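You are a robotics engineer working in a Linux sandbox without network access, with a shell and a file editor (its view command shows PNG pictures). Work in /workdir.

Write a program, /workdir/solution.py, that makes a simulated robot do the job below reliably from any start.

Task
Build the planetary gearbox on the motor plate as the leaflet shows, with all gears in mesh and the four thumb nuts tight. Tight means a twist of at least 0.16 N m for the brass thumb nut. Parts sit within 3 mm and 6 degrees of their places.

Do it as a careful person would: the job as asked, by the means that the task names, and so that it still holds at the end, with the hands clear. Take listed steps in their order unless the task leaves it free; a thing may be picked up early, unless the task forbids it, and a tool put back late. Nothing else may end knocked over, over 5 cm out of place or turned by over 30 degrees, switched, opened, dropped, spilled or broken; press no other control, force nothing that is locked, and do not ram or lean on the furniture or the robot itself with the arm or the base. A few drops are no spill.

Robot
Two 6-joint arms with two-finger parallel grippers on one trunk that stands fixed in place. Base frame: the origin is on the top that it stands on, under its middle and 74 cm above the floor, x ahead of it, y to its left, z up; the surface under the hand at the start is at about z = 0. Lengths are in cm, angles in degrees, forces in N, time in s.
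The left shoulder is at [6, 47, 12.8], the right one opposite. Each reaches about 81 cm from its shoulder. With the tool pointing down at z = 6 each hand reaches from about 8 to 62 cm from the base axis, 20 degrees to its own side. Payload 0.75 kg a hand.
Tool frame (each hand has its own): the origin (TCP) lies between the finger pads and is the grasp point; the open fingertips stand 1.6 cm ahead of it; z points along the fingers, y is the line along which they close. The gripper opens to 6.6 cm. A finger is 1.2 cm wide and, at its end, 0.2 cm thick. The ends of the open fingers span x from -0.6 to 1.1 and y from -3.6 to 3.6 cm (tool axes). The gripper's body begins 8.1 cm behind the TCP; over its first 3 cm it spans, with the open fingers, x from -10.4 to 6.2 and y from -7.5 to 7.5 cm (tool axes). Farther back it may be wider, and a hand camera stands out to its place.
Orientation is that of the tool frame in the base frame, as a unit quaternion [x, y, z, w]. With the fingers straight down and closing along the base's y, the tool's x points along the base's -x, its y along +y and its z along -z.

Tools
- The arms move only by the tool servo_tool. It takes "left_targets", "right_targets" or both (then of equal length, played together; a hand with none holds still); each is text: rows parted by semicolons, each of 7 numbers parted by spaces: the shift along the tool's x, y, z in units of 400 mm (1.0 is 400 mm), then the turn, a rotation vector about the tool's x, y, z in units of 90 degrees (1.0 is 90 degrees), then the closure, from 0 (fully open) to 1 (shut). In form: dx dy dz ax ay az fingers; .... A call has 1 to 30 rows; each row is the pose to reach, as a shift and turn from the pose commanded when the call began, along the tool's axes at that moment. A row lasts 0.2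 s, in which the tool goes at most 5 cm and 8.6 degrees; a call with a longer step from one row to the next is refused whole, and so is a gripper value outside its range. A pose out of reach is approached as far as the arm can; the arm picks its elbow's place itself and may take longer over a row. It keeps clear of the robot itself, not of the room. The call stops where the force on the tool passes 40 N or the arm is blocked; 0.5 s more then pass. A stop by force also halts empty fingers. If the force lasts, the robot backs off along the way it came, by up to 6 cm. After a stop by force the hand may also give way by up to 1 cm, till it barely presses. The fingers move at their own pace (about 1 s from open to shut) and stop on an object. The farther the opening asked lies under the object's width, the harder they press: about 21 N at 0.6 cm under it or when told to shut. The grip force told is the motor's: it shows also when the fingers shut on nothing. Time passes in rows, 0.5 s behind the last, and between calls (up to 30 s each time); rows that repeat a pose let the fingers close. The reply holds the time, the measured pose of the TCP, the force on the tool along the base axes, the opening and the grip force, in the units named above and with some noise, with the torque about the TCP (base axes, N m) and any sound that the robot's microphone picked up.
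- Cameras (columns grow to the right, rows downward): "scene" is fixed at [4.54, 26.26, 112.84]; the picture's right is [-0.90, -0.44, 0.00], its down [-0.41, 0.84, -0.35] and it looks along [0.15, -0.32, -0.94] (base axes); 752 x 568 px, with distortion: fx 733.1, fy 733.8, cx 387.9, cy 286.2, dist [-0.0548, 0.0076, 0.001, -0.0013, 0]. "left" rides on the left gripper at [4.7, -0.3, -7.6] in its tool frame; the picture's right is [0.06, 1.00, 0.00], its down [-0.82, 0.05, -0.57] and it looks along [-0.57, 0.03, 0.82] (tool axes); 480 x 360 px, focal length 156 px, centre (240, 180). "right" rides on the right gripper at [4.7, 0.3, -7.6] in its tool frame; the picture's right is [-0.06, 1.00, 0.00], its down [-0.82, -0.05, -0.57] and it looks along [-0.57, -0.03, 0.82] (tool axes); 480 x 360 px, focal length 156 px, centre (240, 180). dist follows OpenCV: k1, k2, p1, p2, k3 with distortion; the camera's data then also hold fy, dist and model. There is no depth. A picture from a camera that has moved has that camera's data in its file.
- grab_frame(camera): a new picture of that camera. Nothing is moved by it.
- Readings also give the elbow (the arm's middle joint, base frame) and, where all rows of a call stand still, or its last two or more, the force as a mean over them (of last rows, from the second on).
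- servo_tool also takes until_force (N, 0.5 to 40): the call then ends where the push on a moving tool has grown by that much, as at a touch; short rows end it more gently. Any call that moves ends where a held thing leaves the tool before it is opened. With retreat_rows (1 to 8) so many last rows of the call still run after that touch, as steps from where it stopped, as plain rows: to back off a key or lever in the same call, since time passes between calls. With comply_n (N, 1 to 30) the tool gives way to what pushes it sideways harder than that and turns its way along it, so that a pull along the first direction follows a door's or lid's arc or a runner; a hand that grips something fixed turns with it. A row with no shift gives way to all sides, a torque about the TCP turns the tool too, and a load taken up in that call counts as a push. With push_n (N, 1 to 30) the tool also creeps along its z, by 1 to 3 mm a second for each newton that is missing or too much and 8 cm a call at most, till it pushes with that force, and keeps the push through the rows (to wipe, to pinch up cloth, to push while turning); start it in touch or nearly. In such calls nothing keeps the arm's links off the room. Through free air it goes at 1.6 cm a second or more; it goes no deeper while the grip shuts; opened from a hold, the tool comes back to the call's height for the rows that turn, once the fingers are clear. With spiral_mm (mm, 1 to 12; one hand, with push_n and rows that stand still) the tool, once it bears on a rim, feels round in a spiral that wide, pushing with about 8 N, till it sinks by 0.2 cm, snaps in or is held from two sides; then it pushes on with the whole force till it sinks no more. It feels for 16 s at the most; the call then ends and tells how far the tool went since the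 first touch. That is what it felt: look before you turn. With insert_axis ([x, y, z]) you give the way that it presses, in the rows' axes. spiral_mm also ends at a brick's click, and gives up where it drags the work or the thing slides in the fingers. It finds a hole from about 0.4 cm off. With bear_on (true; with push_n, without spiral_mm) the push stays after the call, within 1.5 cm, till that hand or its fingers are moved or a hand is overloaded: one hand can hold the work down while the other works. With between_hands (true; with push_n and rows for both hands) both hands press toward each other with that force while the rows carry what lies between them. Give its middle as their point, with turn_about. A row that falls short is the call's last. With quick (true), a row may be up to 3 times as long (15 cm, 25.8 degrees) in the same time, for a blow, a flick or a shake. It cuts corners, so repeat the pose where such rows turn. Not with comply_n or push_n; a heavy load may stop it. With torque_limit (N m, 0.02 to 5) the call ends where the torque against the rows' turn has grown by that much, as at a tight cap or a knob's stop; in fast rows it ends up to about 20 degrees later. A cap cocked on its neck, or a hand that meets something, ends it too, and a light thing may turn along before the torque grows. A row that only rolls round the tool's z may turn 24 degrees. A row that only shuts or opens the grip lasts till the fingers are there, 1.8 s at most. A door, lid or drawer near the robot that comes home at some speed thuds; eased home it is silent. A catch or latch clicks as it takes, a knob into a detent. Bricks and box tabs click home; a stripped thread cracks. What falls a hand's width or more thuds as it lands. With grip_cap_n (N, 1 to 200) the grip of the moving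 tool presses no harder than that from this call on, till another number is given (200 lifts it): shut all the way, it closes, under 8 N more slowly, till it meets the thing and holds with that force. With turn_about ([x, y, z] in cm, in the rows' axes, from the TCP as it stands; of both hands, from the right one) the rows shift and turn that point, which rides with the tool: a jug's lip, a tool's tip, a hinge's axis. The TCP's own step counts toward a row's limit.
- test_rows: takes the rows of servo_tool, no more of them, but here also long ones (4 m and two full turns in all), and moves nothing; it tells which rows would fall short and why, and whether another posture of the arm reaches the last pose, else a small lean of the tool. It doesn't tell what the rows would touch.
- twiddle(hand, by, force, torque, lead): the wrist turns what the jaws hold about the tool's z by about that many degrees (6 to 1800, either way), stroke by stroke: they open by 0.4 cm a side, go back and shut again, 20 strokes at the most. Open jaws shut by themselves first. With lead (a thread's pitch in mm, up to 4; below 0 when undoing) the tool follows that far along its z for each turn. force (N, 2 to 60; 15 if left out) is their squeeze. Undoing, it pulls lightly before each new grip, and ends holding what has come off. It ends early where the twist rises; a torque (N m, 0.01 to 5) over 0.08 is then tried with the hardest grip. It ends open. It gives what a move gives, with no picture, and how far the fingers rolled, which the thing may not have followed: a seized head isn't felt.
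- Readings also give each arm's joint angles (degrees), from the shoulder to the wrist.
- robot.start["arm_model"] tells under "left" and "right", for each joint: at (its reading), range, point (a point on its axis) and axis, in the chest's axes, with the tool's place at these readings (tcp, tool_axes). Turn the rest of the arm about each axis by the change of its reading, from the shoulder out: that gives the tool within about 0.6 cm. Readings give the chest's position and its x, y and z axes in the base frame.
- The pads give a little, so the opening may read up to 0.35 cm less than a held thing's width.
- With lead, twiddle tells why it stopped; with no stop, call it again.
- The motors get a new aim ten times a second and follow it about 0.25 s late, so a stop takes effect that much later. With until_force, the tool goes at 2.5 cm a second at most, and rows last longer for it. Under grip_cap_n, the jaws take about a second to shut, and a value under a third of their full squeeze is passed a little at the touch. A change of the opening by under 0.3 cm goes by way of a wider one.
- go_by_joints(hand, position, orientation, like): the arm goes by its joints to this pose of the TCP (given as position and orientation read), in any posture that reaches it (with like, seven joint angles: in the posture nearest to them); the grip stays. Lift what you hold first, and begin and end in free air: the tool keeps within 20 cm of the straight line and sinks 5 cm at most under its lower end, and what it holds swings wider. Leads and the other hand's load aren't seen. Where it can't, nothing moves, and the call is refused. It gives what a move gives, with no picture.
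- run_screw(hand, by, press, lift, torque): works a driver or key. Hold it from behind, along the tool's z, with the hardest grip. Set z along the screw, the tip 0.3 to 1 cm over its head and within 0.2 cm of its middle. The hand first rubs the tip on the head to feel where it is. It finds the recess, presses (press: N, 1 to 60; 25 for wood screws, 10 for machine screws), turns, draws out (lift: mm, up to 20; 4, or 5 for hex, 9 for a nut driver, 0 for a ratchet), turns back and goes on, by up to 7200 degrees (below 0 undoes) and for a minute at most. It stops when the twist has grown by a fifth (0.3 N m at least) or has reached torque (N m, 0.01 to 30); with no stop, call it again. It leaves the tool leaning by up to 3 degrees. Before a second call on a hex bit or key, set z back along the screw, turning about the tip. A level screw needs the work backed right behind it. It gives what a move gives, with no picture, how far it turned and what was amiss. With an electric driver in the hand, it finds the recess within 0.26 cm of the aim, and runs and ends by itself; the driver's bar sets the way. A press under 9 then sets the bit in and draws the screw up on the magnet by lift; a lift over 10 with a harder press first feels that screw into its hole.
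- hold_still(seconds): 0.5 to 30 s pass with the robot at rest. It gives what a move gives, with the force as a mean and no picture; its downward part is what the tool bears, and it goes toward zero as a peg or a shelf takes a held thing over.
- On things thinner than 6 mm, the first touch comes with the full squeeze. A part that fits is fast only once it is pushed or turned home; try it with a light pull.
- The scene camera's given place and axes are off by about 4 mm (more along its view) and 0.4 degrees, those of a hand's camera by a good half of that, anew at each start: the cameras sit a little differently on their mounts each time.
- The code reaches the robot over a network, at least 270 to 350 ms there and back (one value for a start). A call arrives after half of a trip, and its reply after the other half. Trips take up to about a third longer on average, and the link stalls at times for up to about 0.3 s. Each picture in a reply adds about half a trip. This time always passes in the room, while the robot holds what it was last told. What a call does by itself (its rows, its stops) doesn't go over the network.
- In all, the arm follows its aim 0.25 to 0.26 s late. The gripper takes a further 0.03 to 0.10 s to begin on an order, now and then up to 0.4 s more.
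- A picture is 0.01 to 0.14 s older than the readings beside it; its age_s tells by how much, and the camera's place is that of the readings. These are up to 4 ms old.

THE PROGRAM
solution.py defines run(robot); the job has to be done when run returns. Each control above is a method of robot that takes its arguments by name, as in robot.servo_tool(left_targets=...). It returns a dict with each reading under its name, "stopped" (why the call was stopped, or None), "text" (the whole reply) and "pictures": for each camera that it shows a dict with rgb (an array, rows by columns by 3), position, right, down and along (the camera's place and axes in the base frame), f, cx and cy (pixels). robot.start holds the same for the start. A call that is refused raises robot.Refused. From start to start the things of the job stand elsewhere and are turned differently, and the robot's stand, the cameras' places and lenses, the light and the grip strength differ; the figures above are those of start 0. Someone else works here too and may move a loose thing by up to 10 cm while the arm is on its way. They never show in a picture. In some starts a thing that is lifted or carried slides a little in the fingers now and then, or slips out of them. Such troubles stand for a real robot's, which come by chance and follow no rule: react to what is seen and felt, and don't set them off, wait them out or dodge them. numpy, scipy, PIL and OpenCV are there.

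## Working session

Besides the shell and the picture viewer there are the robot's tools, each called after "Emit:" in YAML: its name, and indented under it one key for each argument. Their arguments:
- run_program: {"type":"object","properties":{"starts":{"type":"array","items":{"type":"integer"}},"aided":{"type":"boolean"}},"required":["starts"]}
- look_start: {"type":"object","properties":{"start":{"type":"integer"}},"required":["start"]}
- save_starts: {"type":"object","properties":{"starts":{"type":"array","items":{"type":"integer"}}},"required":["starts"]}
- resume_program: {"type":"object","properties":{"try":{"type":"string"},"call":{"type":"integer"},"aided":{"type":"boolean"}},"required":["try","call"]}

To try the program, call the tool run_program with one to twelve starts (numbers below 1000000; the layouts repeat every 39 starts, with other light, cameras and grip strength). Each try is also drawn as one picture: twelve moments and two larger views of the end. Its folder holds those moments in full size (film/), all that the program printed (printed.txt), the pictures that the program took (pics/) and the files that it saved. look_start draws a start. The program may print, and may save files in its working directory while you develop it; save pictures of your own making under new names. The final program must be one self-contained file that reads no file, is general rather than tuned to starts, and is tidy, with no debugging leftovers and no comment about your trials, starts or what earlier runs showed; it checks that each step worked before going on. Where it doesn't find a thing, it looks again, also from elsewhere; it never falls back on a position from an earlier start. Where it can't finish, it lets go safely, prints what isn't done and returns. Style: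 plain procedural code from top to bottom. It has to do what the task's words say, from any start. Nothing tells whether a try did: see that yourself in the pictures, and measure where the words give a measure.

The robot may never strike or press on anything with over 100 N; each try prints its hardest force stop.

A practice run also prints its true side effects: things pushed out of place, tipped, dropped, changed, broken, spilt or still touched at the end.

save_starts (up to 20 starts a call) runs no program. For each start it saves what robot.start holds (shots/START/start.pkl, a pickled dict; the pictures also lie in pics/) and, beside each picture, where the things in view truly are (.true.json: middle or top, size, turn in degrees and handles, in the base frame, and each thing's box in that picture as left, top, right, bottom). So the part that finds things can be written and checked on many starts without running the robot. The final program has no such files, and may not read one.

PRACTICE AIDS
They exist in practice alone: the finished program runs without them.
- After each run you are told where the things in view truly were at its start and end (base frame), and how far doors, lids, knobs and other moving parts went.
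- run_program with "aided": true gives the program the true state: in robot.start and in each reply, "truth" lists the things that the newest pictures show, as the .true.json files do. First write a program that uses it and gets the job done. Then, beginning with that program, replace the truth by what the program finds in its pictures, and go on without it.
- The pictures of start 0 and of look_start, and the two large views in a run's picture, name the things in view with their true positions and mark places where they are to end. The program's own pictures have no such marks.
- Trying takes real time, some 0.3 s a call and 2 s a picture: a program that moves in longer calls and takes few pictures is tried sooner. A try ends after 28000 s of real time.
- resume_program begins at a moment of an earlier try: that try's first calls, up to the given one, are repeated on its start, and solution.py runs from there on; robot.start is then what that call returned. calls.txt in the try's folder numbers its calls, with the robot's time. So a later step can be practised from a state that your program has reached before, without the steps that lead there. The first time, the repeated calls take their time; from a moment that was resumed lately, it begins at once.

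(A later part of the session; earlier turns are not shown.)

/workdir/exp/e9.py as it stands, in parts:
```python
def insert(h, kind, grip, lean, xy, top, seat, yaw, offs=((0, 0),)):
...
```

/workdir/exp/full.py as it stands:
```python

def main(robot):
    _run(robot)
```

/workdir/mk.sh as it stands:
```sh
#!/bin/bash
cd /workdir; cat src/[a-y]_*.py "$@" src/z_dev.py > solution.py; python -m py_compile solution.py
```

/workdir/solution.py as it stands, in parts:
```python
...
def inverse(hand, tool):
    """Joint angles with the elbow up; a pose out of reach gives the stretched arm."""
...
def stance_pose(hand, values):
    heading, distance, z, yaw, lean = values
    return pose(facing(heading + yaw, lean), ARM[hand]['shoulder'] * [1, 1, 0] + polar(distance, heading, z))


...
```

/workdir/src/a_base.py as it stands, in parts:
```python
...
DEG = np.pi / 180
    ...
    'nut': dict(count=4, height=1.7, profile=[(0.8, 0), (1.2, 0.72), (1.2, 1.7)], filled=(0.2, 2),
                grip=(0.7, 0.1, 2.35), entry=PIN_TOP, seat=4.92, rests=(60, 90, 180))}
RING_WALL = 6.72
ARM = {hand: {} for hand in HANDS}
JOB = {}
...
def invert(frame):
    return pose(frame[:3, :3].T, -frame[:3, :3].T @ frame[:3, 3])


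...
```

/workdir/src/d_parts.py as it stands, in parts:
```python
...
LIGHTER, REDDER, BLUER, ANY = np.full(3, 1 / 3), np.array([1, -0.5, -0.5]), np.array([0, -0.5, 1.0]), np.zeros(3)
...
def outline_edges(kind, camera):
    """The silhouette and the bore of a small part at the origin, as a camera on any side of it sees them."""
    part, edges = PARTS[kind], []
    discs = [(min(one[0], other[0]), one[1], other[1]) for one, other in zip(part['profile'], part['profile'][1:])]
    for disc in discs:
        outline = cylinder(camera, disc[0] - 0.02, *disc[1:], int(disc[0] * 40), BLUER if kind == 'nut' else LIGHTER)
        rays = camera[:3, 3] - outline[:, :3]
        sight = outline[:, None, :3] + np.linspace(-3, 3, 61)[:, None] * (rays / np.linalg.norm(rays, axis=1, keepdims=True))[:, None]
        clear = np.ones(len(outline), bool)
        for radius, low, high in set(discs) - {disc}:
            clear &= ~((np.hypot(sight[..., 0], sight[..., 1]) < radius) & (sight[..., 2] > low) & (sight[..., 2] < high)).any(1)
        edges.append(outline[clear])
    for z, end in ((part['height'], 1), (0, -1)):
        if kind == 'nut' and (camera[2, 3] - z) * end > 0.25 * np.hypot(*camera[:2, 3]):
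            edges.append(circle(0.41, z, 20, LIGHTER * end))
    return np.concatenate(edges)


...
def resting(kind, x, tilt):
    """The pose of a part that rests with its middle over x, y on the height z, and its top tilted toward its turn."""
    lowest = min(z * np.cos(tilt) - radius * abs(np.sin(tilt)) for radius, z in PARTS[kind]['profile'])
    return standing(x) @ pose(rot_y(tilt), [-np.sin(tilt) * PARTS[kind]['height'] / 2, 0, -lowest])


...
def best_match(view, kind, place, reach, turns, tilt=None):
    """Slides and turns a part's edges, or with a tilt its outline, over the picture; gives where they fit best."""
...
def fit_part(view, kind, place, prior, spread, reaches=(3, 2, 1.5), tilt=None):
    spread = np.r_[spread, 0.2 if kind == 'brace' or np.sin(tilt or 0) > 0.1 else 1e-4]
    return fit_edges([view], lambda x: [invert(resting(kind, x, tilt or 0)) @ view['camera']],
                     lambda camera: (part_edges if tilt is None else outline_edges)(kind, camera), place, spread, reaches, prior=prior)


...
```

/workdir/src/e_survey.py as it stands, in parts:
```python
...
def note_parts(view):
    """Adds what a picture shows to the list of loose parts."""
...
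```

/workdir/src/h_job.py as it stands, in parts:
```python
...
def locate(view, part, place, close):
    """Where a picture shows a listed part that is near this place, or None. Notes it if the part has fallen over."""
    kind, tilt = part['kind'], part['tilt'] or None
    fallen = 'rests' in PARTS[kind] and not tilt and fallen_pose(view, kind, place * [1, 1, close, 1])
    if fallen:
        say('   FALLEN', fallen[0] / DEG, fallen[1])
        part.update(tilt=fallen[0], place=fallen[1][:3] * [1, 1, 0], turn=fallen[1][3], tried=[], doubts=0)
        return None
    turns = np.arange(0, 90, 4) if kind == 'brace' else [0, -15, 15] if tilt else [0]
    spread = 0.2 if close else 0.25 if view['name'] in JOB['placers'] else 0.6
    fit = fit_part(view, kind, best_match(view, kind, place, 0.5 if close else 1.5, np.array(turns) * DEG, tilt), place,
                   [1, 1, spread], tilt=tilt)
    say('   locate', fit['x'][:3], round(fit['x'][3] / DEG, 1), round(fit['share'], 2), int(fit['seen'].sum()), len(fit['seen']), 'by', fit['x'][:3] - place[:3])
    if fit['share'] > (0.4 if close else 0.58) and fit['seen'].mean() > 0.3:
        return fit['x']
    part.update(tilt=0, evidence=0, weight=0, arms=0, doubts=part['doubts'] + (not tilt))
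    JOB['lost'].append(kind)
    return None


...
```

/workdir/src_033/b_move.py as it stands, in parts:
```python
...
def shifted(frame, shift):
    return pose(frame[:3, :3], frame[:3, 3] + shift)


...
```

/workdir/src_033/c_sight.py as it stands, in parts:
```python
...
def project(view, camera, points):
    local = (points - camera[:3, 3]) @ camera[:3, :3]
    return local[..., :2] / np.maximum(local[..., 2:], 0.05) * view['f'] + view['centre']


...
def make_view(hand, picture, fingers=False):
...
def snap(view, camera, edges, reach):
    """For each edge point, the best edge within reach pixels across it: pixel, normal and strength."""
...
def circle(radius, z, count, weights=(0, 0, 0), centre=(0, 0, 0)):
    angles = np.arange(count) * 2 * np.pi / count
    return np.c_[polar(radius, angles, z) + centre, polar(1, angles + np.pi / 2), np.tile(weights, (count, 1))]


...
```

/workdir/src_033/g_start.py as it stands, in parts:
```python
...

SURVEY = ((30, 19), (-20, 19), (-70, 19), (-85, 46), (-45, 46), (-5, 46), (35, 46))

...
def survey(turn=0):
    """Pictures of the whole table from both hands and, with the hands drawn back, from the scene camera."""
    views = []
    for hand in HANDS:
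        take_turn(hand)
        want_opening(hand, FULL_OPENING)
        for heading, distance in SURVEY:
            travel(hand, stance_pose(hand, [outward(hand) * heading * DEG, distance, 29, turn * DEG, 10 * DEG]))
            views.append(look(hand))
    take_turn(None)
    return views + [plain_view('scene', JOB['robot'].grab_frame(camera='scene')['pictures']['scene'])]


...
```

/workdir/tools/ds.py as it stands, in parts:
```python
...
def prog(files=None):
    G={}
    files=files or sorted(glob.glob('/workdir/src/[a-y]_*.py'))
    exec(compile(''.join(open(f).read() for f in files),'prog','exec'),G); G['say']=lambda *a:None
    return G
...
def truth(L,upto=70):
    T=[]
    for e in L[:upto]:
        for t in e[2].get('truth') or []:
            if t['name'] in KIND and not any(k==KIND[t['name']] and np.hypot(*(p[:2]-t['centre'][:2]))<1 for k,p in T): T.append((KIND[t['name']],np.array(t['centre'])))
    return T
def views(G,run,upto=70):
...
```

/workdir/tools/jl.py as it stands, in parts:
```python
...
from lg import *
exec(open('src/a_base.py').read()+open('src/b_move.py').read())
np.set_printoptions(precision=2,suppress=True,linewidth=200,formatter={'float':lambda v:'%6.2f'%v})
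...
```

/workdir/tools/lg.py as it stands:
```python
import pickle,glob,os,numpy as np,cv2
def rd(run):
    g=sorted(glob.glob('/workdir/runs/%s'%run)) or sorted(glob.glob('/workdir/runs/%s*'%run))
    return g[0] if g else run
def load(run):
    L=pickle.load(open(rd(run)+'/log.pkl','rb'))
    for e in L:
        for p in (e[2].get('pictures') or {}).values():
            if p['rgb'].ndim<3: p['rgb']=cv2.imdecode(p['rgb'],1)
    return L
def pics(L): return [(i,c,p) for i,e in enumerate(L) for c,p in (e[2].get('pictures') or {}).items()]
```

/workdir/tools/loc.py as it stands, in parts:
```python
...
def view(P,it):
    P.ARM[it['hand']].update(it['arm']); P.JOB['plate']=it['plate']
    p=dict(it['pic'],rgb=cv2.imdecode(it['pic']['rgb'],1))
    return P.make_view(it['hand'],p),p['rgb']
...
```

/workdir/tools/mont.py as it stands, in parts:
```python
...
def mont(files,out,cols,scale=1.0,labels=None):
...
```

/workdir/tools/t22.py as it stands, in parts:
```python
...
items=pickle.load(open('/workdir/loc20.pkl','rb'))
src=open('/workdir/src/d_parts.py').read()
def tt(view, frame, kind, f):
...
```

```bash
cd /workdir && grep -vE " t |plate|stroke|above|worked|held|down|seated|twists" runs/034_start68/trace.txt | cut -c1-150 | head -150
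```

```text
 244 MOVE spacer [ 38.47 -28.78] right (0, 0) 3 0.0 0 TRUE [38.6, -29.1] yaw -116.0 tilt 0 z 0.0
 248    rests ['0: 1.95 1.00', '90: 0.93 0.42'] 1.0
 248    locate [ 38.55 -28.8   -0.38] 29.3 0.9 72 72 by [ 0.08 -0.02 -0.38]
 250    rests ['0: 1.47 0.78', '90: 0.86 0.44'] 1.0
 250    locate [ 38.54 -28.84  -0.22] 29.3 0.79 72 72 by [-0.02 -0.04  0.16]
 250    miss [0.06 0.07 0.19]
 255    TEST DROP spacer [ 42.   -38.96  10.74]
 255 LOST spacer [ 42.   -38.96  10.74] 4.5
 257     [([32.9, -44.6, 1.3], 0), ([38.9, -33.9, 1.3], 0), ([29.9, -24.5, 1.3], 0), ([42.7, -42.5, 0.6], 90)]
 257 MOVE spacer [ 38.8  -33.69] right (0, 0) 3 0.0 0 TRUE [38.9, -33.9] yaw -32.0 tilt 0 z 0.0
 259    rests ['0: 1.97 1.00', '90: 0.93 0.44'] 1.0
 259    locate [ 38.86 -33.73  -0.34] 22.1 0.9 72 72 by [ 0.06 -0.04 -0.34]
 261    rests ['0: 1.49 0.80', '90: 0.84 0.40'] 1.0
 261    locate [ 38.81 -33.74  -0.2 ] 22.1 0.74 72 72 by [-0.05 -0.01  0.14]
 261    miss [0.04 0.06 0.12]
 266    TEST DROP spacer [ 39.07 -30.     8.11]
 266 LOST spacer [ 39.07 -30.     8.11] 4.51
 268     [([32.9, -44.6, 1.3], 0), ([39.2, -32.4, 0.6], 90), ([29.9, -24.5, 1.3], 0), ([42.7, -42.5, 0.6], 90)]
 268 MOVE spacer [ 29.58 -24.1 ] right (0, 0) 3 0.0 0 TRUE [29.9, -24.5] yaw -21.0 tilt 0 z 0.0
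 270    rests ['0: 1.94 1.00', '90: 1.01 0.50'] 1.0
 270    locate [ 29.79 -24.24  -0.34] 44.2 0.89 72 72 by [ 0.21 -0.15 -0.34]
 272    rests ['0: 1.69 0.88', '90: 0.91 0.44'] 1.0
 272    locate [ 29.77 -24.26  -0.21] 44.2 0.83 72 72 by [-0.02 -0.02  0.13]
 272    miss [0.05 0.01 0.12]
 277    TEST DROP spacer [ 38.87 -30.02   5.94]
 277 LOST spacer [ 38.87 -30.02   5.94] 4.46
 281    look round 0 0
 281     [([32.9, -44.6, 1.3], 0), ([39.2, -32.4, 0.6], 90), ([40.0, -27.7, 0.6], 90), ([42.7, -42.5, 0.6], 90)]
 281 MOVE spacer [ 32.87 -44.35] right (0, 0) 3 0.0 0 TRUE [32.9, -44.6] yaw 0.0 tilt 0 z 0.0
 283    rests ['0: 1.97 1.00', '90: 0.89 0.36'] 1.0
 283    locate [ 32.95 -44.42  -0.35] 5.6 0.89 72 72 by [ 0.08 -0.07 -0.35]
 285    rests ['0: 1.49 0.74', '90: 1.11 0.60'] 1.0
 285    locate [ 32.91 -44.44  -0.19] 5.6 0.78 72 72 by [-0.04 -0.02  0.16]
 285    miss [0.08 0.02 0.16]
 299 MOVE spacer [ 42.64 -42.24] right (0, 0) 1 0.0 0 TRUE [42.7, -42.5] yaw -125.0 tilt 90 z -0.3
 301    rests ['0: 0.79 0.28', '90: 1.93 1.00'] 1.0
 301    FALLEN 90.0 [ 42.73 -42.32  -0.14   2.53]
 301    NOT THERE
 301 MOVE spacer [ 42.71 -42.32] right (-35, 0) [] 0.2 90 TRUE [42.7, -42.5] yaw -125.0 tilt 90 z -0.3
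 304    locate [ 42.61 -42.39  -0.28] 144.8 1.0 50 50 by [-0.1  -0.08 -0.28]
 306    locate [ 42.56 -42.39  -0.2 ] 145.2 0.98 50 50 by [-0.05  0.    0.08]
 308    locate [ 42.56 -42.38  -0.2 ] 144.8 1.0 50 50 by [-0.01  0.02  0.01]
 310    locate [ 42.56 -42.38  -0.17] 144.8 0.98 50 50 by [ 0.   -0.01  0.02]
 310    miss [0.06 0.21 0.28]
 312    relay
 312    put [ 42. -42.   0.] 0.7
 318 MOVE spacer [ 42.04 -41.94] right (0, 0) 1 0.0 0 TRUE [42.0, -41.7] yaw -23.0 tilt 0 z 0.0
 320    rests ['0: 1.94 1.00', '90: 0.87 0.40'] 1.0
 320    locate [ 42.   -41.56  -0.32] 8.0 0.93 72 72 by [-0.04  0.38 -0.32]
 322    rests ['0: 1.63 0.88', '90: 0.95 0.46'] 1.0
 322    locate [ 41.99 -41.6   -0.2 ] 8.0 0.83 72 72 by [-0.02 -0.04  0.12]
 322    miss [0.08 0.07 0.18]
 336 MOVE spacer [ 39.83 -27.47] right (0, 0) 0 0.0 0 TRUE [40.0, -27.7] yaw -20.0 tilt 90 z -0.3
 338    rests ['0: 0.69 0.24', '90: 1.93 1.00'] 1.0
 338    FALLEN 90.0 [ 39.82 -27.5   -0.12   4.36]
 338    NOT THERE
 338 MOVE spacer [ 38.9  -32.68] right (0, 0) 0 0.0 0 TRUE [39.2, -32.4] yaw -8.0 tilt 90 z -0.3
 340    rests ['0: 0.75 0.30', '90: 1.90 1.00'] 1.0
 340    FALLEN 90.0 [ 39.09 -32.24  -0.1    1.43]
 340    NOT THERE
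 340 MOVE spacer [ 39.09 -32.24] right (-35, 0) [] 0.2 90 TRUE [39.2, -32.4] yaw -8.0 tilt 90 z -0.3
 342    locate [ 39.1  -32.3   -0.19] 261.3 0.94 50 50 by [ 0.01 -0.05 -0.19]
 344    locate [ 39.06 -32.39  -0.07] 261.5 0.94 50 50 by [-0.04 -0.09  0.13]
 346    locate [ 39.07 -32.37  -0.09] 262.1 1.0 50 50 by [ 0.    0.02 -0.02]
 348    locate [ 39.06 -32.34  -0.08] 261.8 0.98 50 50 by [-0.01  0.03  0.01]
 348    miss [0.16 0.18 0.25]
 350    relay
 350    put [ 42. -36.   0.] 0.7
 355 MOVE spacer [ 42.11 -35.86] right (0, 0) 0 0.0 0 TRUE [42.0, -35.8] yaw 83.0 tilt 0 z 0.0
 357    rests ['0: 1.97 1.00', '90: 0.91 0.40'] 1.0
 357    locate [ 42.02 -35.55  -0.36] 17.1 0.9 72 72 by [-0.09  0.31 -0.36]
 359    rests ['0: 1.50 0.80', '90: 0.78 0.38'] 0.86
 359    locate [ 42.02 -35.56  -0.23] 17.1 0.78 72 72 by [-0.   -0.02  0.14]
 359    miss [0.08 0.01 0.21]
 373 MOVE spacer [ 39.81 -27.56] right (-35, 0) [] 0.2 90 TRUE [40.0, -27.7] yaw -20.0 tilt 90 z -0.3
 376    locate [ 39.88 -27.52  -0.26] 249.3 1.0 50 50 by [ 0.07  0.05 -0.26]
 378    locate [ 39.82 -27.64  -0.09] 250.0 0.98 50 50 by [-0.06 -0.12  0.16]
 378    miss [0.   0.27 0.18]
 380    relay
 380    put [ 39. -30.   0.] 0.7
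 386 MOVE spacer [ 39.01 -29.98] right (0, 0) 2 0.0 0 TRUE [38.8, -29.9] yaw 53.0 tilt 180 z 0.0
 388    rests ['0: 1.96 1.00', '90: 0.90 0.42'] 1.0
 388    locate [ 38.81 -29.7   -0.35] 27.3 0.9 72 72 by [-0.21  0.28 -0.35]
 390    rests ['0: 1.51 0.80', '90: 0.87 0.44'] 1.0
 390    locate [ 38.78 -29.74  -0.18] 27.3 0.79 72 72 by [-0.03 -0.04  0.17]
 392    rests ['0: 1.54 0.82', '90: 0.98 0.56'] 1.0
 392    locate [ 38.78 -29.73  -0.18] 27.3 0.82 72 72 by [0.   0.01 0.  ]
 392    miss [0.06 0.02 0.  ]
 406 spacer True
 406 MOVE brace [34.07 20.31] left (10, 0) [array([ 12., -12.,   0.])] 4.9 0 TRUE [34.3, 20.3] yaw -64.0 tilt 0 z 0.0
 409    locate [33.8  20.51 -0.08] 296.8 0.94 156 156 by [-0.27  0.19 -0.08]
 411    locate [33.77 20.51 -0.11] 296.9 0.9 144 156 by [-0.02  0.   -0.02]
 411    miss [0.04 0.13 0.01]
 414    relay
 414    put [ 12. -12.   0.] 0.0
 420 MOVE brace [ 11.98 -11.95] right (0, 0) 0 0.3 0 TRUE [12.3, -12.0] yaw -120.0 tilt 0 z 0.0
 424    locate [ 12.04 -11.86  -0.08] -30.2 0.91 151 156 by [ 0.06  0.1  -0.08]
 426    locate [ 12.08 -11.9   -0.06] -30.1 0.91 143 156 by [ 0.04 -0.04  0.02]
 426    miss [0.02 0.01 0.01]
 440 brace True
 440 MOVE nut [20.32 -0.34] right (0, 0) 3 0.1 0 TRUE [14.2, 1.3] yaw -87.0 tilt 0 z 0.0
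 442    rests ['0: 1.51 0.85', '60: 0.73 0.38', '90: 0.85 0.51', '180: 0.93 0.50'] 1.0
 442    locate [20.34 -0.28 -0.23] 72.9 0.76 120 120 by [ 0.02  0.06 -0.23]
 444    rests ['0: 1.44 0.81', '60: 0.67 0.38', '90: 0.75 0.47', '180: 0.74 0.39'] 1.0
 444    locate [20.3  -0.39 -0.07] 72.9 0.82 120 120 by [-0.03 -0.11  0.16]
 444    miss [0.04 0.01 0.19]
 449    TEST DROP nut [ 8.88 -9.08 10.05]
 449 LOST nut [ 8.88 -9.08 10.05] 4.54
 451     [([14.2, 1.3, 0.9], 0)]
 451 MOVE nut [13.91  1.37] right (0, 0) 3 0.2 0 TRUE [14.2, 1.3] yaw -87.0 tilt 0 z 0.0
 453    rests ['0: 1.47 0.84', '60: 0.71 0.39', '90: 0.83 0.51', '180: 1.05 0.68'] 1.0
 453    locate [13.91  1.48 -0.16] 54.9 0.88 120 120 by [-0.    0.11 -0.16]
 455    rests ['0: 1.28 0.71', '60: 0.93 0.60', '90: 0.76 0.44', '180: 0.61 0.33'] 1.0
 455    locate [13.87  1.4  -0.03] 54.9 0.74 120 120 by [-0.04 -0.08  0.13]
 457    rests ['0: 1.28 0.75', '60: 1.00 0.65', '90: 0.82 0.49', '180: 0.84 0.55'] 1.0
 457    locate [13.84  1.42 -0.05] 54.9 0.81 120 120 by [-0.02  0.02 -0.03]
 457    miss [0.01 0.17 0.09]
 462    TEST DROP nut [  8.97 -12.13   8.01]
 462 LOST nut [  8.97 -12.13   8.01] 4.54
 466    look round 0 0
 466     [([9.1, -11.8, 1.1], 54)]
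 466 MOVE nut [21.23 -8.27] right (0, 0) 3 0.7 0 TRUE [9.1, -11.8] yaw -65.0 tilt 54 z -0.7
 468    rests ['0: 1.22 0.64', '60: 0.74 0.40', '90: 0.73 0.45', '180: 0.74 0.35'] 1.0
 468    locate [21.17 -8.27 -0.11] 173.5 0.6 120 120 by [-0.06  0.   -0.11]
 470    rests ['0: 1.39 0.72', '60: 0.96 0.57', '90: 0.80 0.44', '180: 0.77 0.43'] 0.79
 470    locate [21.26 -8.29  0.01] 173.5 0.84 120 120 by [ 0.09 -0.02  0.11]
 470    miss [0.04 0.04 0.09]
 475    TEST DROP nut [ 18.13 -12.2    7.29]
 475 LOST nut [ 18.13 -12.2    7.29] 4.48
 479    look round 0 1
 481    look round 100 0
 481     [([9.1, -11.8, 1.1], 54)]
 481 MOVE nut [  8.93 -11.47] right (0, 0) 3 0.2 0 TRUE [9.1, -11.8] yaw -65.0 tilt 54 z -0.7
 483    rests ['0: 0.75 0.41', '60: 1.21 0.79', '90: 0.93 0.56', '180: 0.67 0.39'] 1.0
 483    FALLEN 59.99999999999999 [  8.77 -11.6   -0.02   0.68]
 483    NOT THERE
 483 MOVE nut [  8.79 -11.65] right (-35, 0) [] 0.0 60 TRUE [9.1, -11.8] yaw -65.0 tilt 54 z -0.7
 485    locate [  8.73 -11.65  -0.21] 37.7 0.89 82 82 by [-0.06  0.   -0.21]
 487    locate [  8.78 -11.64  -0.11] 36.7 0.74 84 84 by [0.05 0.01 0.1 ]
 487    miss [0.08 0.05 0.08]
 489    relay
 489    put [12. -9.  0.] 0.2
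 494 MOVE nut [11.95 -8.89] right (0, 0) 3 0.1 0 TRUE [12.3, -8.8] yaw -34.0 tilt 0 z 0.0
 496    rests ['0: 1.74 0.99', '60: 1.13 0.71', '90: 0.86 0.46', '180: 1.14 0.66'] 1.0
 496    locate [11.98 -8.67  0.04] 96.1 0.86 120 120 by [0.03 0.22 0.04]
 498    rests ['0: 1.31 0.69', '60: 0.63 0.34', '90: 0.63 0.36', '180: 0.79 0.44'] 1.0
 498    locate [12.02 -8.63 -0.1 ] 96.1 0.82 120 120 by [ 0.04  0.03 -0.14]
 498    miss [0.03 0.03 0.13]
 548 MOVE nut [  7.59 -15.05] right (0, 0) 1 0.1 0 TRUE [36.2, -12.6] yaw -78.0 tilt 0 z 10.7
 551    rests ['0: 1.20 0.61', '60: 0.73 0.45', '90: 0.93 0.56', '180: 1.37 0.76'] 1.0
```

```bash
cd /workdir && grep -vE " t |plate|stroke|above|worked|held|down|seated|twists" runs/034_start68/trace.txt | cut -c1-150 | tail -n +151; grep -A2 "MOVE spacer" runs/033_start68/trace.txt | grep locate | cut -c1-100
```

```text
 551    FALLEN 180.0 [  7.17 -15.24  -0.06  -0.  ]
 551    NOT THERE
 551 MOVE nut [  7.15 -15.3 ] right (-35, 0) [] 0.0 180 TRUE [36.2, -12.6] yaw -78.0 tilt 0 z 10.7
 553    locate [  7.27 -15.07   0.41] 45.0 0.78 80 80 by [0.12 0.23 0.41]
 555    locate [  7.28 -15.09   0.71] 45.0 0.49 68 68 by [ 0.   -0.03  0.3 ]
 557    locate [  7.28 -15.09   0.82] 45.0 0.57 68 68 by [0.01 0.   0.11]
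 557    miss [0.04 0.01 0.07]
 558    NOT HELD 1.38
 560 MOVE nut [  7.27 -15.07] left (45, 1) [] 1.4 180 TRUE [36.2, -12.6] yaw -78.0 tilt 0 z 10.7
 564    locate [  6.77 -15.75  -0.21] 45.0 0.82 91 91 by [-0.51 -0.68 -0.21]
 566    locate [  6.86 -15.59  -0.13] 45.0 0.81 72 72 by [0.09 0.16 0.09]
 566    miss [0.18 0.01 0.14]
 568    relay
 568    put [12.  9.  0.] 0.0
 574 MOVE nut [12.    8.94] right (0, 0) 1 0.1 0 TRUE [36.2, -12.6] yaw -78.0 tilt 0 z 10.7
 578    rests ['0: 0.87 0.44', '60: 0.77 0.43', '90: 1.05 0.68', '180: 0.64 0.39'] 1.0
 578    FALLEN 90.0 [12.02  8.66 -0.08  2.37]
 578    NOT THERE
 578 MOVE nut [11.9   8.68] left (45, 1) [] 1.7 90 TRUE [36.2, -12.6] yaw -78.0 tilt 0 z 10.7
 582    locate [11.69  8.37  0.09] 135.0 0.89 80 80 by [-0.21 -0.31  0.09]
 584    locate [11.61  8.49  0.08] 133.8 0.79 80 80 by [-0.08  0.12 -0.01]
 584    miss [0.14 0.16 0.01]
 586    relay
 586    put [12.  9.  0.] 0.1
 591 MOVE nut [11.94  8.95] right (0, 0) 1 0.1 0 TRUE [36.2, -12.6] yaw -78.0 tilt 0 z 10.7
 595    rests ['0: 1.49 0.90', '60: 0.83 0.53', '90: 0.68 0.41', '180: 1.19 0.78'] 1.0
 595    locate [12.21  9.07 -0.17] 83.9 0.83 120 120 by [ 0.27  0.12 -0.17]
 597    rests ['0: 1.38 0.78', '60: 0.64 0.34', '90: 0.77 0.43', '180: 0.77 0.42'] 0.97
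 597    locate [12.18  9.05 -0.06] 83.9 0.76 120 120 by [-0.04 -0.02  0.1 ]
 599    rests ['0: 1.45 0.84', '60: 0.67 0.35', '90: 0.78 0.49', '180: 0.80 0.44'] 1.0
 599    locate [12.17  9.03 -0.05] 83.9 0.79 120 120 by [-0.01 -0.02  0.01]
 601    rests ['0: 1.44 0.82', '60: 0.64 0.33', '90: 0.85 0.49', '180: 0.80 0.44'] 0.99
 601    locate [12.17  8.99  0.02] 83.9 0.78 120 120 by [-0.   -0.03  0.07]
 601    miss [0.   0.03 0.  ]
 652 MOVE nut [ 18.43 -10.99] right (0, 0) 0 2.1 0 TRUE [36.2, -12.6] yaw -78.0 tilt 0 z 10.7
 655    rests ['0: 1.71 0.99', '60: 0.72 0.37', '90: 0.92 0.53', '180: 1.16 0.70'] 1.0
 655    locate [ 18.54 -10.96  -0.14] 70.9 0.82 120 120 by [ 0.12  0.03 -0.14]
 657    rests ['0: 1.49 0.82', '60: 1.04 0.68', '90: 0.85 0.54', '180: 0.70 0.35'] 1.0
 657    locate [ 18.55 -10.98  -0.1 ] 70.9 0.85 120 120 by [ 0.01 -0.02  0.04]
 657    miss [0.1  0.07 0.1 ]
 708 MOVE nut [53.89 21.15] left (0, 0) [array([15., -3.,  0.])] 2.6 0 TRUE [36.2, -12.6] yaw -78.0 tilt 0 z 10.7
 712    rests ['0: 1.74 0.97', '60: 1.00 0.59', '90: 0.93 0.53', '180: 1.20 0.72'] 1.0
 712    locate [53.61 21.26  0.13] -13.4 0.98 120 120 by [-0.28  0.11  0.13]
 714    rests ['0: 1.63 0.93', '60: 0.96 0.57', '90: 0.76 0.43', '180: 0.90 0.53'] 1.0
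 714    locate [53.62 21.24 -0.02] -13.4 0.94 120 120 by [ 0.01 -0.02 -0.15]
 716    rests ['0: 1.66 0.94', '60: 0.94 0.57', '90: 0.66 0.38', '180: 0.89 0.52'] 1.0
 716    locate [53.62 21.24 -0.04] -13.4 0.9 120 120 by [-0.   -0.   -0.02]
 716    miss [0.09 0.01 0.18]
 719    relay
 719    put [15. -3.  0.] 0.0
 724 MOVE nut [14.99 -2.99] right (0, 0) 2 0.1 0 TRUE [36.2, -12.6] yaw -78.0 tilt 0 z 10.7
 729    rests ['0: 1.51 0.84', '60: 0.76 0.40', '90: 0.86 0.51', '180: 1.00 0.60'] 1.0
 729    locate [15.12 -2.91 -0.1 ] 78.4 0.85 120 120 by [ 0.13  0.08 -0.1 ]
 731    rests ['0: 1.36 0.71', '60: 0.90 0.57', '90: 0.83 0.50', '180: 0.79 0.42'] 1.0
 731    locate [15.14 -2.93 -0.06] 78.4 0.74 120 120 by [ 0.02 -0.02  0.04]
 731    miss [0.01 0.01 0.1 ]
 777 nut True
 248    locate [ 38.54 -28.81  -0.37] 29.3 0.9 60 60 by [ 0.07 -0.03 -0.37]
 250    locate [ 38.53 -28.86  -0.21] 29.3 0.78 60 60 by [-0.01 -0.05  0.17]
 268    locate [ 38.88 -33.71  -0.31] 22.1 0.9 60 60 by [ 0.08 -0.01 -0.31]
 270    locate [ 38.83 -33.76  -0.17] 22.1 0.83 60 60 by [-0.06 -0.05  0.15]
 286    locate [ 29.78 -24.22  -0.34] 43.6 0.87 60 60 by [ 0.06  0.17 -0.34]
 288    locate [ 29.76 -24.26  -0.19] 43.6 0.82 60 60 by [-0.02 -0.04  0.16]
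 304    locate [ 32.94 -44.41  -0.33] 5.6 0.9 60 60 by [ 0.07 -0.06 -0.33]
 306    locate [ 32.94 -44.45  -0.24] 5.6 0.78 60 60 by [ 0.   -0.04  0.09]
```

```bash
cd /workdir && cat > tools/show2.py <<'EOF'
"""show2.py run first call:tilt ... : a resumed run's locate pictures with the outline"""
import sys; sys.path.insert(0,'/workdir/tools')
from ds import *; import types,re
G=prog(); P=types.SimpleNamespace(**G); DEG=np.pi/180
ims=[];lab=[];C={}
for a in sys.argv[1:]:
    run,first,call,kind,t=a.split(':'); 
    if run not in C: C[run]=pickle.load(open(rd(run)+'/log.pkl','rb'))
    e=C[run][int(call)-int(first)]; h=e[1]['camera']
    line=[l for l in open(rd(run)+'/trace.txt') if l.split()[:1]==[call] and l.split()[1] in('locate','FALLEN')][0]
    n=[float(x) for x in re.findall(r'-?\d+\.?\d*',line[5:])]
    x=np.array(n[1:5]) if 'FALLEN' in line else np.r_[n[:3],n[3]*DEG]
    P.ARM[h].update(e[3][h]); p=dict(e[2]['pictures'][h]); p['rgb']=rgb=cv2.imdecode(p['rgb'],1); v=P.make_view(h,p)
    cam=P.invert(P.resting(kind,x,int(t)*DEG))@v['camera']; E=P.outline_edges(kind,cam)
    px=P.project(v,cam,E[:,:3]); c=px.mean(0).round().astype(int); Rr=40; N=300
    tg,n,st=P.snap(v,cam,E,1.5); hit=(st>6)&(abs(((tg-px)*n).sum(1))<.8)
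    crop=cv2.getRectSubPix(rgb,(2*Rr+1,2*Rr+1),(float(c[0]),float(c[1])))[...,::-1]; S=N/(2*Rr+1)
    crop=cv2.resize(crop,(N,N),interpolation=cv2.INTER_CUBIC).copy()
    for p,h in zip(px,hit): cv2.circle(crop,tuple(((p-c+Rr+.5)*S-.5).round().astype(int)),1,(0,255,0) if h else (255,0,255),-1)
    ims.append(crop); lab.append('%s %s'%(run[-2:],call))
mont(ims,'/workdir/view/a.png',5,1,lab)
EOF
rm -f view/a.png; python tools/show2.py 034_start68:244:{551,553,555,557,566}:nut:180
```

```text
(no output)
```

View /workdir/view/a.png

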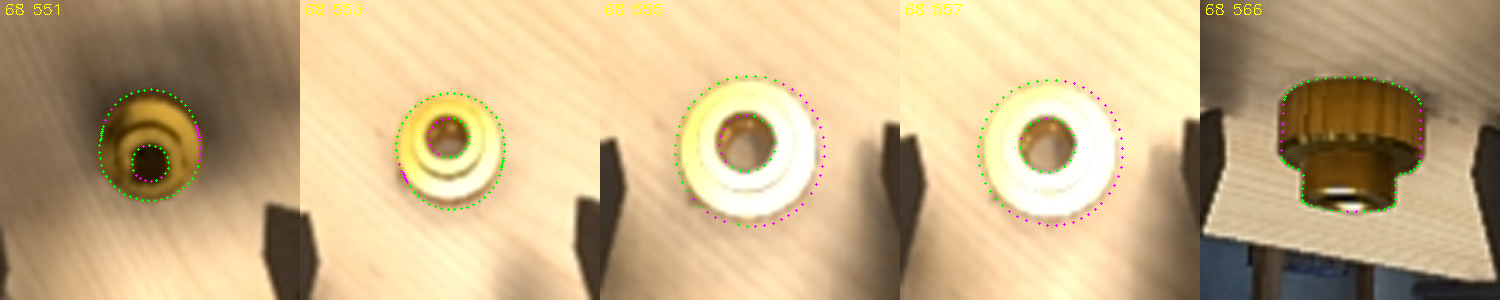

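```bash
cd /workdir && python - <<'EOF'
def sub(p,old,new):
    s=open(p).read(); assert old in s,(p,old[:60]); open(p,'w').write(s.replace(old,new,1))
sub('src/h_job.py',"""    spread = 0.2 if close else 0.25 if view['name'] in JOB['placers'] else 0.6
    fit = fit_part(view, kind, best_match(view, kind, place, 0.5 if close else 1.5, np.array(turns) * DEG, tilt), place,
                   [1, 1, spread], tilt=tilt)""","""    spread = 0.08 if tilt else 0.2 if close else 0.25 if view['name'] in JOB['placers'] else 0.6
    fit = fit_part(view, kind, best_match(view, kind, place, 0.5 if close else 1.5, np.array(turns) * DEG, tilt),
                   place * [1, 1, not tilt, 1], [1, 1, spread], tilt=tilt)""")
sub('src/d_parts.py',"circle(0.41, z, 20, LIGHTER * end)","circle(0.43 - 0.02 * end, z, 20, LIGHTER * end)")
sub('src/a_base.py',"rests=(60, 90, 180)","rests=(57, 90, 180)")
EOF
grep -E "MOVE nut|SURVEY" runs/033_start81/trace.txt | cut -c1-130; cat > tools/finds.py <<'EOF'
"""finds.py pattern : the list of parts after the first survey against the truth"""
import sys; sys.path.insert(0,'/workdir/tools')
from ds import *; import types,re
for d in sorted(glob.glob('/workdir/runs/'+sys.argv[1])):
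    G=prog(); P=types.SimpleNamespace(**G)
    first=min(int(re.findall(r'(\d+)\.pkl',f)[0]) for f in glob.glob(d+'/state_*.pkl'))
    L,V=views(G,d,first+1)
    arm,job=pickle.load(open(d+'/state_%d.pkl'%first,'rb')); P.JOB.update(job,parts=[])
    for v in V:
        if v['name']=='scene': v['camera']=P.shifted(v['camera'],job['scene shift'])
        if v['i']>0: P.note_parts(v)
    T=truth(L,first+1); out=[]
    for k,p in T:
        e=max([q['evidence'] for q in P.JOB['parts'] if q['kind']==k and np.hypot(*(q['place']-p)[:2])<2.2],default=0)
        if e<1.2: out.append('%s(%.0f,%.0f) %.2f'%(k,p[0],p[1],e))
    F=['%s(%.0f,%.0f) %.2f'%(q['kind'],*q['place'][:2],q['evidence']) for q in P.JOB['parts'] if q['evidence']>.2 and not any(k==q['kind'] and np.hypot(*(q['place']-p)[:2])<2.2 for k,p in T)]
    print(d[-11:],len(T),'weak',out,'false',F)
EOF
(python tools/finds.py '033_*' > /tmp/a.txt & python tools/finds.py '028_*' > /tmp/b.txt; wait); cat /tmp/a.txt /tmp/b.txt | cut -c1-250
```

```text
 374 MOVE nut [36.88 23.5 ] left (0, 0) 0 0.1 TRUE [7.1, 33.9] yaw 50.0 tilt 0 z 0.0
 427 MOVE nut [43.23 40.36] left (0, 0) 3 0.1 TRUE [7.1, 33.9] yaw 50.0 tilt 0 z 0.0
 479 MOVE nut [56.59 35.22] left (0, 0) 1 0.6 TRUE [7.1, 33.9] yaw 50.0 tilt 0 z 0.0
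 536 SURVEY
 569 SURVEY
 600 SURVEY
 631 MOVE nut [ 7.37 34.19] left (-20, 0) [15.  0.  0.] 7.6 TRUE [7.1, 33.9] yaw 50.0 tilt 0 z 0.0
 643 MOVE nut [15.06  0.09] left (0, 0) 2 0.2 TRUE [14.7, 0.1] yaw 59.0 tilt 0 z 0.0
033_start53 17 weak ['spacer(32,-21) 1.03'] false ['nut(47,38) 3.06', 'nut(29,34) 2.54', 'spacer(23,-45) 0.55', 'bearing(29,-15) 0.52']
033_start57 16 weak ['spacer(31,-21) 1.09', 'brace(42,48) 1.02'] false ['planet(40,49) 0.30', 'nut(27,38) 4.09', 'spacer(18,-40) 0.45', 'nut(44,15) 5.75', 'nut(20,50) 0.25']
033_start64 17 weak ['bearing(42,-46) 1.02'] false ['nut(20,35) 2.39', 'nut(31,15) 2.69', 'planet(50,29) 0.40']
033_start66 16 weak ['spacer(1,-15) 0.98'] false ['nut(28,40) 4.21', 'nut(23,46) 3.03', 'nut(32,40) 5.23', 'spacer(23,-40) 0.48']
033_start68 16 weak ['brace(34,20) 0.81'] false ['nut(20,-0) 9.21', 'nut(54,21) 3.90', 'nut(21,-8) 8.52', 'spacer(23,-54) 0.51', 'nut(23,45) 0.38', 'brace(63,6) 0.24']
033_start71 17 weak ['bearing(34,-23) 0.84', 'spacer(35,-18) 1.05'] false ['nut(46,48) 1.56', 'nut(14,17) 5.24', 'spacer(19,-34) 0.44', 'brace(68,-40) 0.42', 'spacer(60,-39) 0.34', 'brace(67,1) 0.22']
033_start73 16 weak ['spacer(38,9) 0.00'] false ['nut(24,49) 3.66', 'nut(38,49) 3.21', 'nut(47,41) 4.70', 'spacer(19,-34) 0.41']
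033_start79 16 weak [] false ['nut(30,36) 3.83', 'nut(60,32) 5.32', 'planet(20,-27) 0.28', 'spacer(23,-45) 0.37', 'nut(22,41) 1.80']
033_start81 17 weak ['brace(41,0) 0.27', 'nut(7,34) 0.00'] false ['nut(43,40) 3.13', 'nut(37,23) 3.58', 'spacer(18,-39) 0.30']
033_start83 19 weak ['nut(11,33) 0.28'] false ['spacer(22,-45) 0.55', 'spacer(47,-20) 0.45']
033_start87 18 weak ['nut(15,37) 1.06'] false ['nut(34,32) 3.80', 'spacer(23,-45) 0.29', 'bearing(-1,7) 0.38']
033_start94 18 weak ['spacer(51,-15) 1.07', 'ring(8,29) 0.61'] false ['nut(50,40) 3.73', 'spacer(23,-45) 0.57', 'brace(10,15) 0.38']
028_start40 17 weak ['bearing(14,-34) 1.12'] false ['nut(60,32) 4.09', 'nut(21,41) 1.43', 'spacer(24,-45) 0.72']
028_start42 18 weak ['brace(41,0) 0.00', 'nut(7,34) 0.15'] false ['nut(37,24) 4.98', 'spacer(19,-40) 0.28']
028_start44 16 weak ['planet(46,3) 0.88', 'nut(11,33) 1.18'] false ['planet(39,35) 0.59', 'nut(16,-0) 7.27', 'nut(21,5) 8.07', 'spacer(22,-45) 0.47', 'nut(47,16) 6.15']
028_start46 16 weak ['spacer(24,-19) 1.20'] false ['nut(23,40) 2.95', 'nut(46,46) 3.10', 'spacer(23,-29) 0.77', 'nut(19,45) 1.97']
028_start48 17 weak [] false ['nut(34,32) 3.65', 'spacer(23,-45) 0.46', 'nut(45,8) 3.55', 'planet(43,21) 0.20']
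028_start51 19 weak ['brace(36,20) 0.66'] false []
028_start52 17 weak ['bearing(42,-31) 1.18', 'brace(38,25) 1.20'] false ['nut(31,42) 3.25', 'nut(50,35) 4.03', 'spacer(23,-45) 0.76']
028_start53 17 weak ['spacer(45,-1) 1.19', 'spacer(32,-21) 1.05'] false ['nut(47,38) 3.12', 'nut(29,34) 2.51', 'spacer(23,-45) 0.54', 'bearing(29,-15) 0.41']
028_start55 16 weak ['spacer(51,-15) 1.17', 'ring(8,29) 0.45'] false ['nut(44,36) 2.54', 'nut(50,40) 4.19', 'spacer(23,-45) 0.68', 'nut(48,3) 4.59']
028_start56 18 weak [] false ['nut(20,9) 8.88', 'spacer(24,-39) 0.48']
028_start57 16 weak ['spacer(31,-21) 1.09'] false ['planet(41,48) 0.31', 'nut(27,38) 4.13', 'spacer(18,-40) 0.42', 'nut(44,15) 6.19', 'nut(20,50) 0.24']
028_start58 18 weak ['spacer(10,-30) 0.84'] false ['nut(38,27) 5.19', 'spacer(24,-40) 0.43']
```

```bash
cd /workdir && python - <<'EOF'
def sub(p,old,new):
    s=open(p).read(); assert old in s,(p,old[:60]); open(p,'w').write(s.replace(old,new,1))
g='src/g_start.py'
sub(g,"SURVEY = ((30, 19), (-20, 19), (-70, 19), (-85, 46), (-45, 46), (-5, 46), (35, 46))",
"""# Where each hand looks from: heading and distance from its shoulder, and lean.
SURVEY = ((30, 19, 10), (10, 19, -12), (-20, 19, 10), (-45, 19, -12), (-70, 19, 10), (-100, 19, -12),
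          (-85, 46, 10), (-45, 46, 10), (-5, 46, 10), (35, 46, 10))""")
sub(g,"for heading, distance in SURVEY:","for heading, distance, lean in SURVEY:")
sub(g,"distance, 29, turn * DEG, 10 * DEG]))","distance, 29, turn * DEG, lean * DEG]))")
EOF
python - <<'EOF'
import sys; sys.path.insert(0,'/workdir/tools')
from ds import *; import types
G=prog(); P=types.SimpleNamespace(**G)
arm,job=pickle.load(open('/workdir/runs/033_start68/state_59.pkl','rb')); P.JOB.update(job)
for h in P.HANDS: P.ARM[h].update(arm[h])
for lean in (10,-12):
  for turn in (0,50):
    print(lean,turn,np.degrees(P.inverse('left',P.stance_pose('left',[0,19,29,turn*P.DEG,lean*P.DEG]))))
print(pickle.load(open('/workdir/runs/033_start68/log.pkl','rb'))[0][2]['arm_model']['left']['range'])
EOF
cat > final.sh <<'EOF'
#!/bin/bash
cd /workdir; cat src/[a-h]_*.py | grep -vE '^\s*say\(' > solution.py; python -m py_compile solution.py && wc -l solution.py
EOF
chmod +x final.sh; ./final.sh; ./mk.sh exp/full.py
```

```text
10 0 [  0.   -37.06 110.94   0.    96.12   0.  ]
10 50 [ -9.   -34.41 109.46   8.68  99.66 -57.15]
-12 0 [  0.   -23.16 101.99   0.   113.16   0.  ]
-12 50 [  8.35 -25.45 103.75  -8.48 110.52 -44.01]
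[[-175.0, 175.0], [-104.0, 70.0], [0.0, 0.0], [2.0, 178.0], [-175.0, 175.0], [-105.0, 126.0], [-175.0, 175.0]]
1584 solution.py
```

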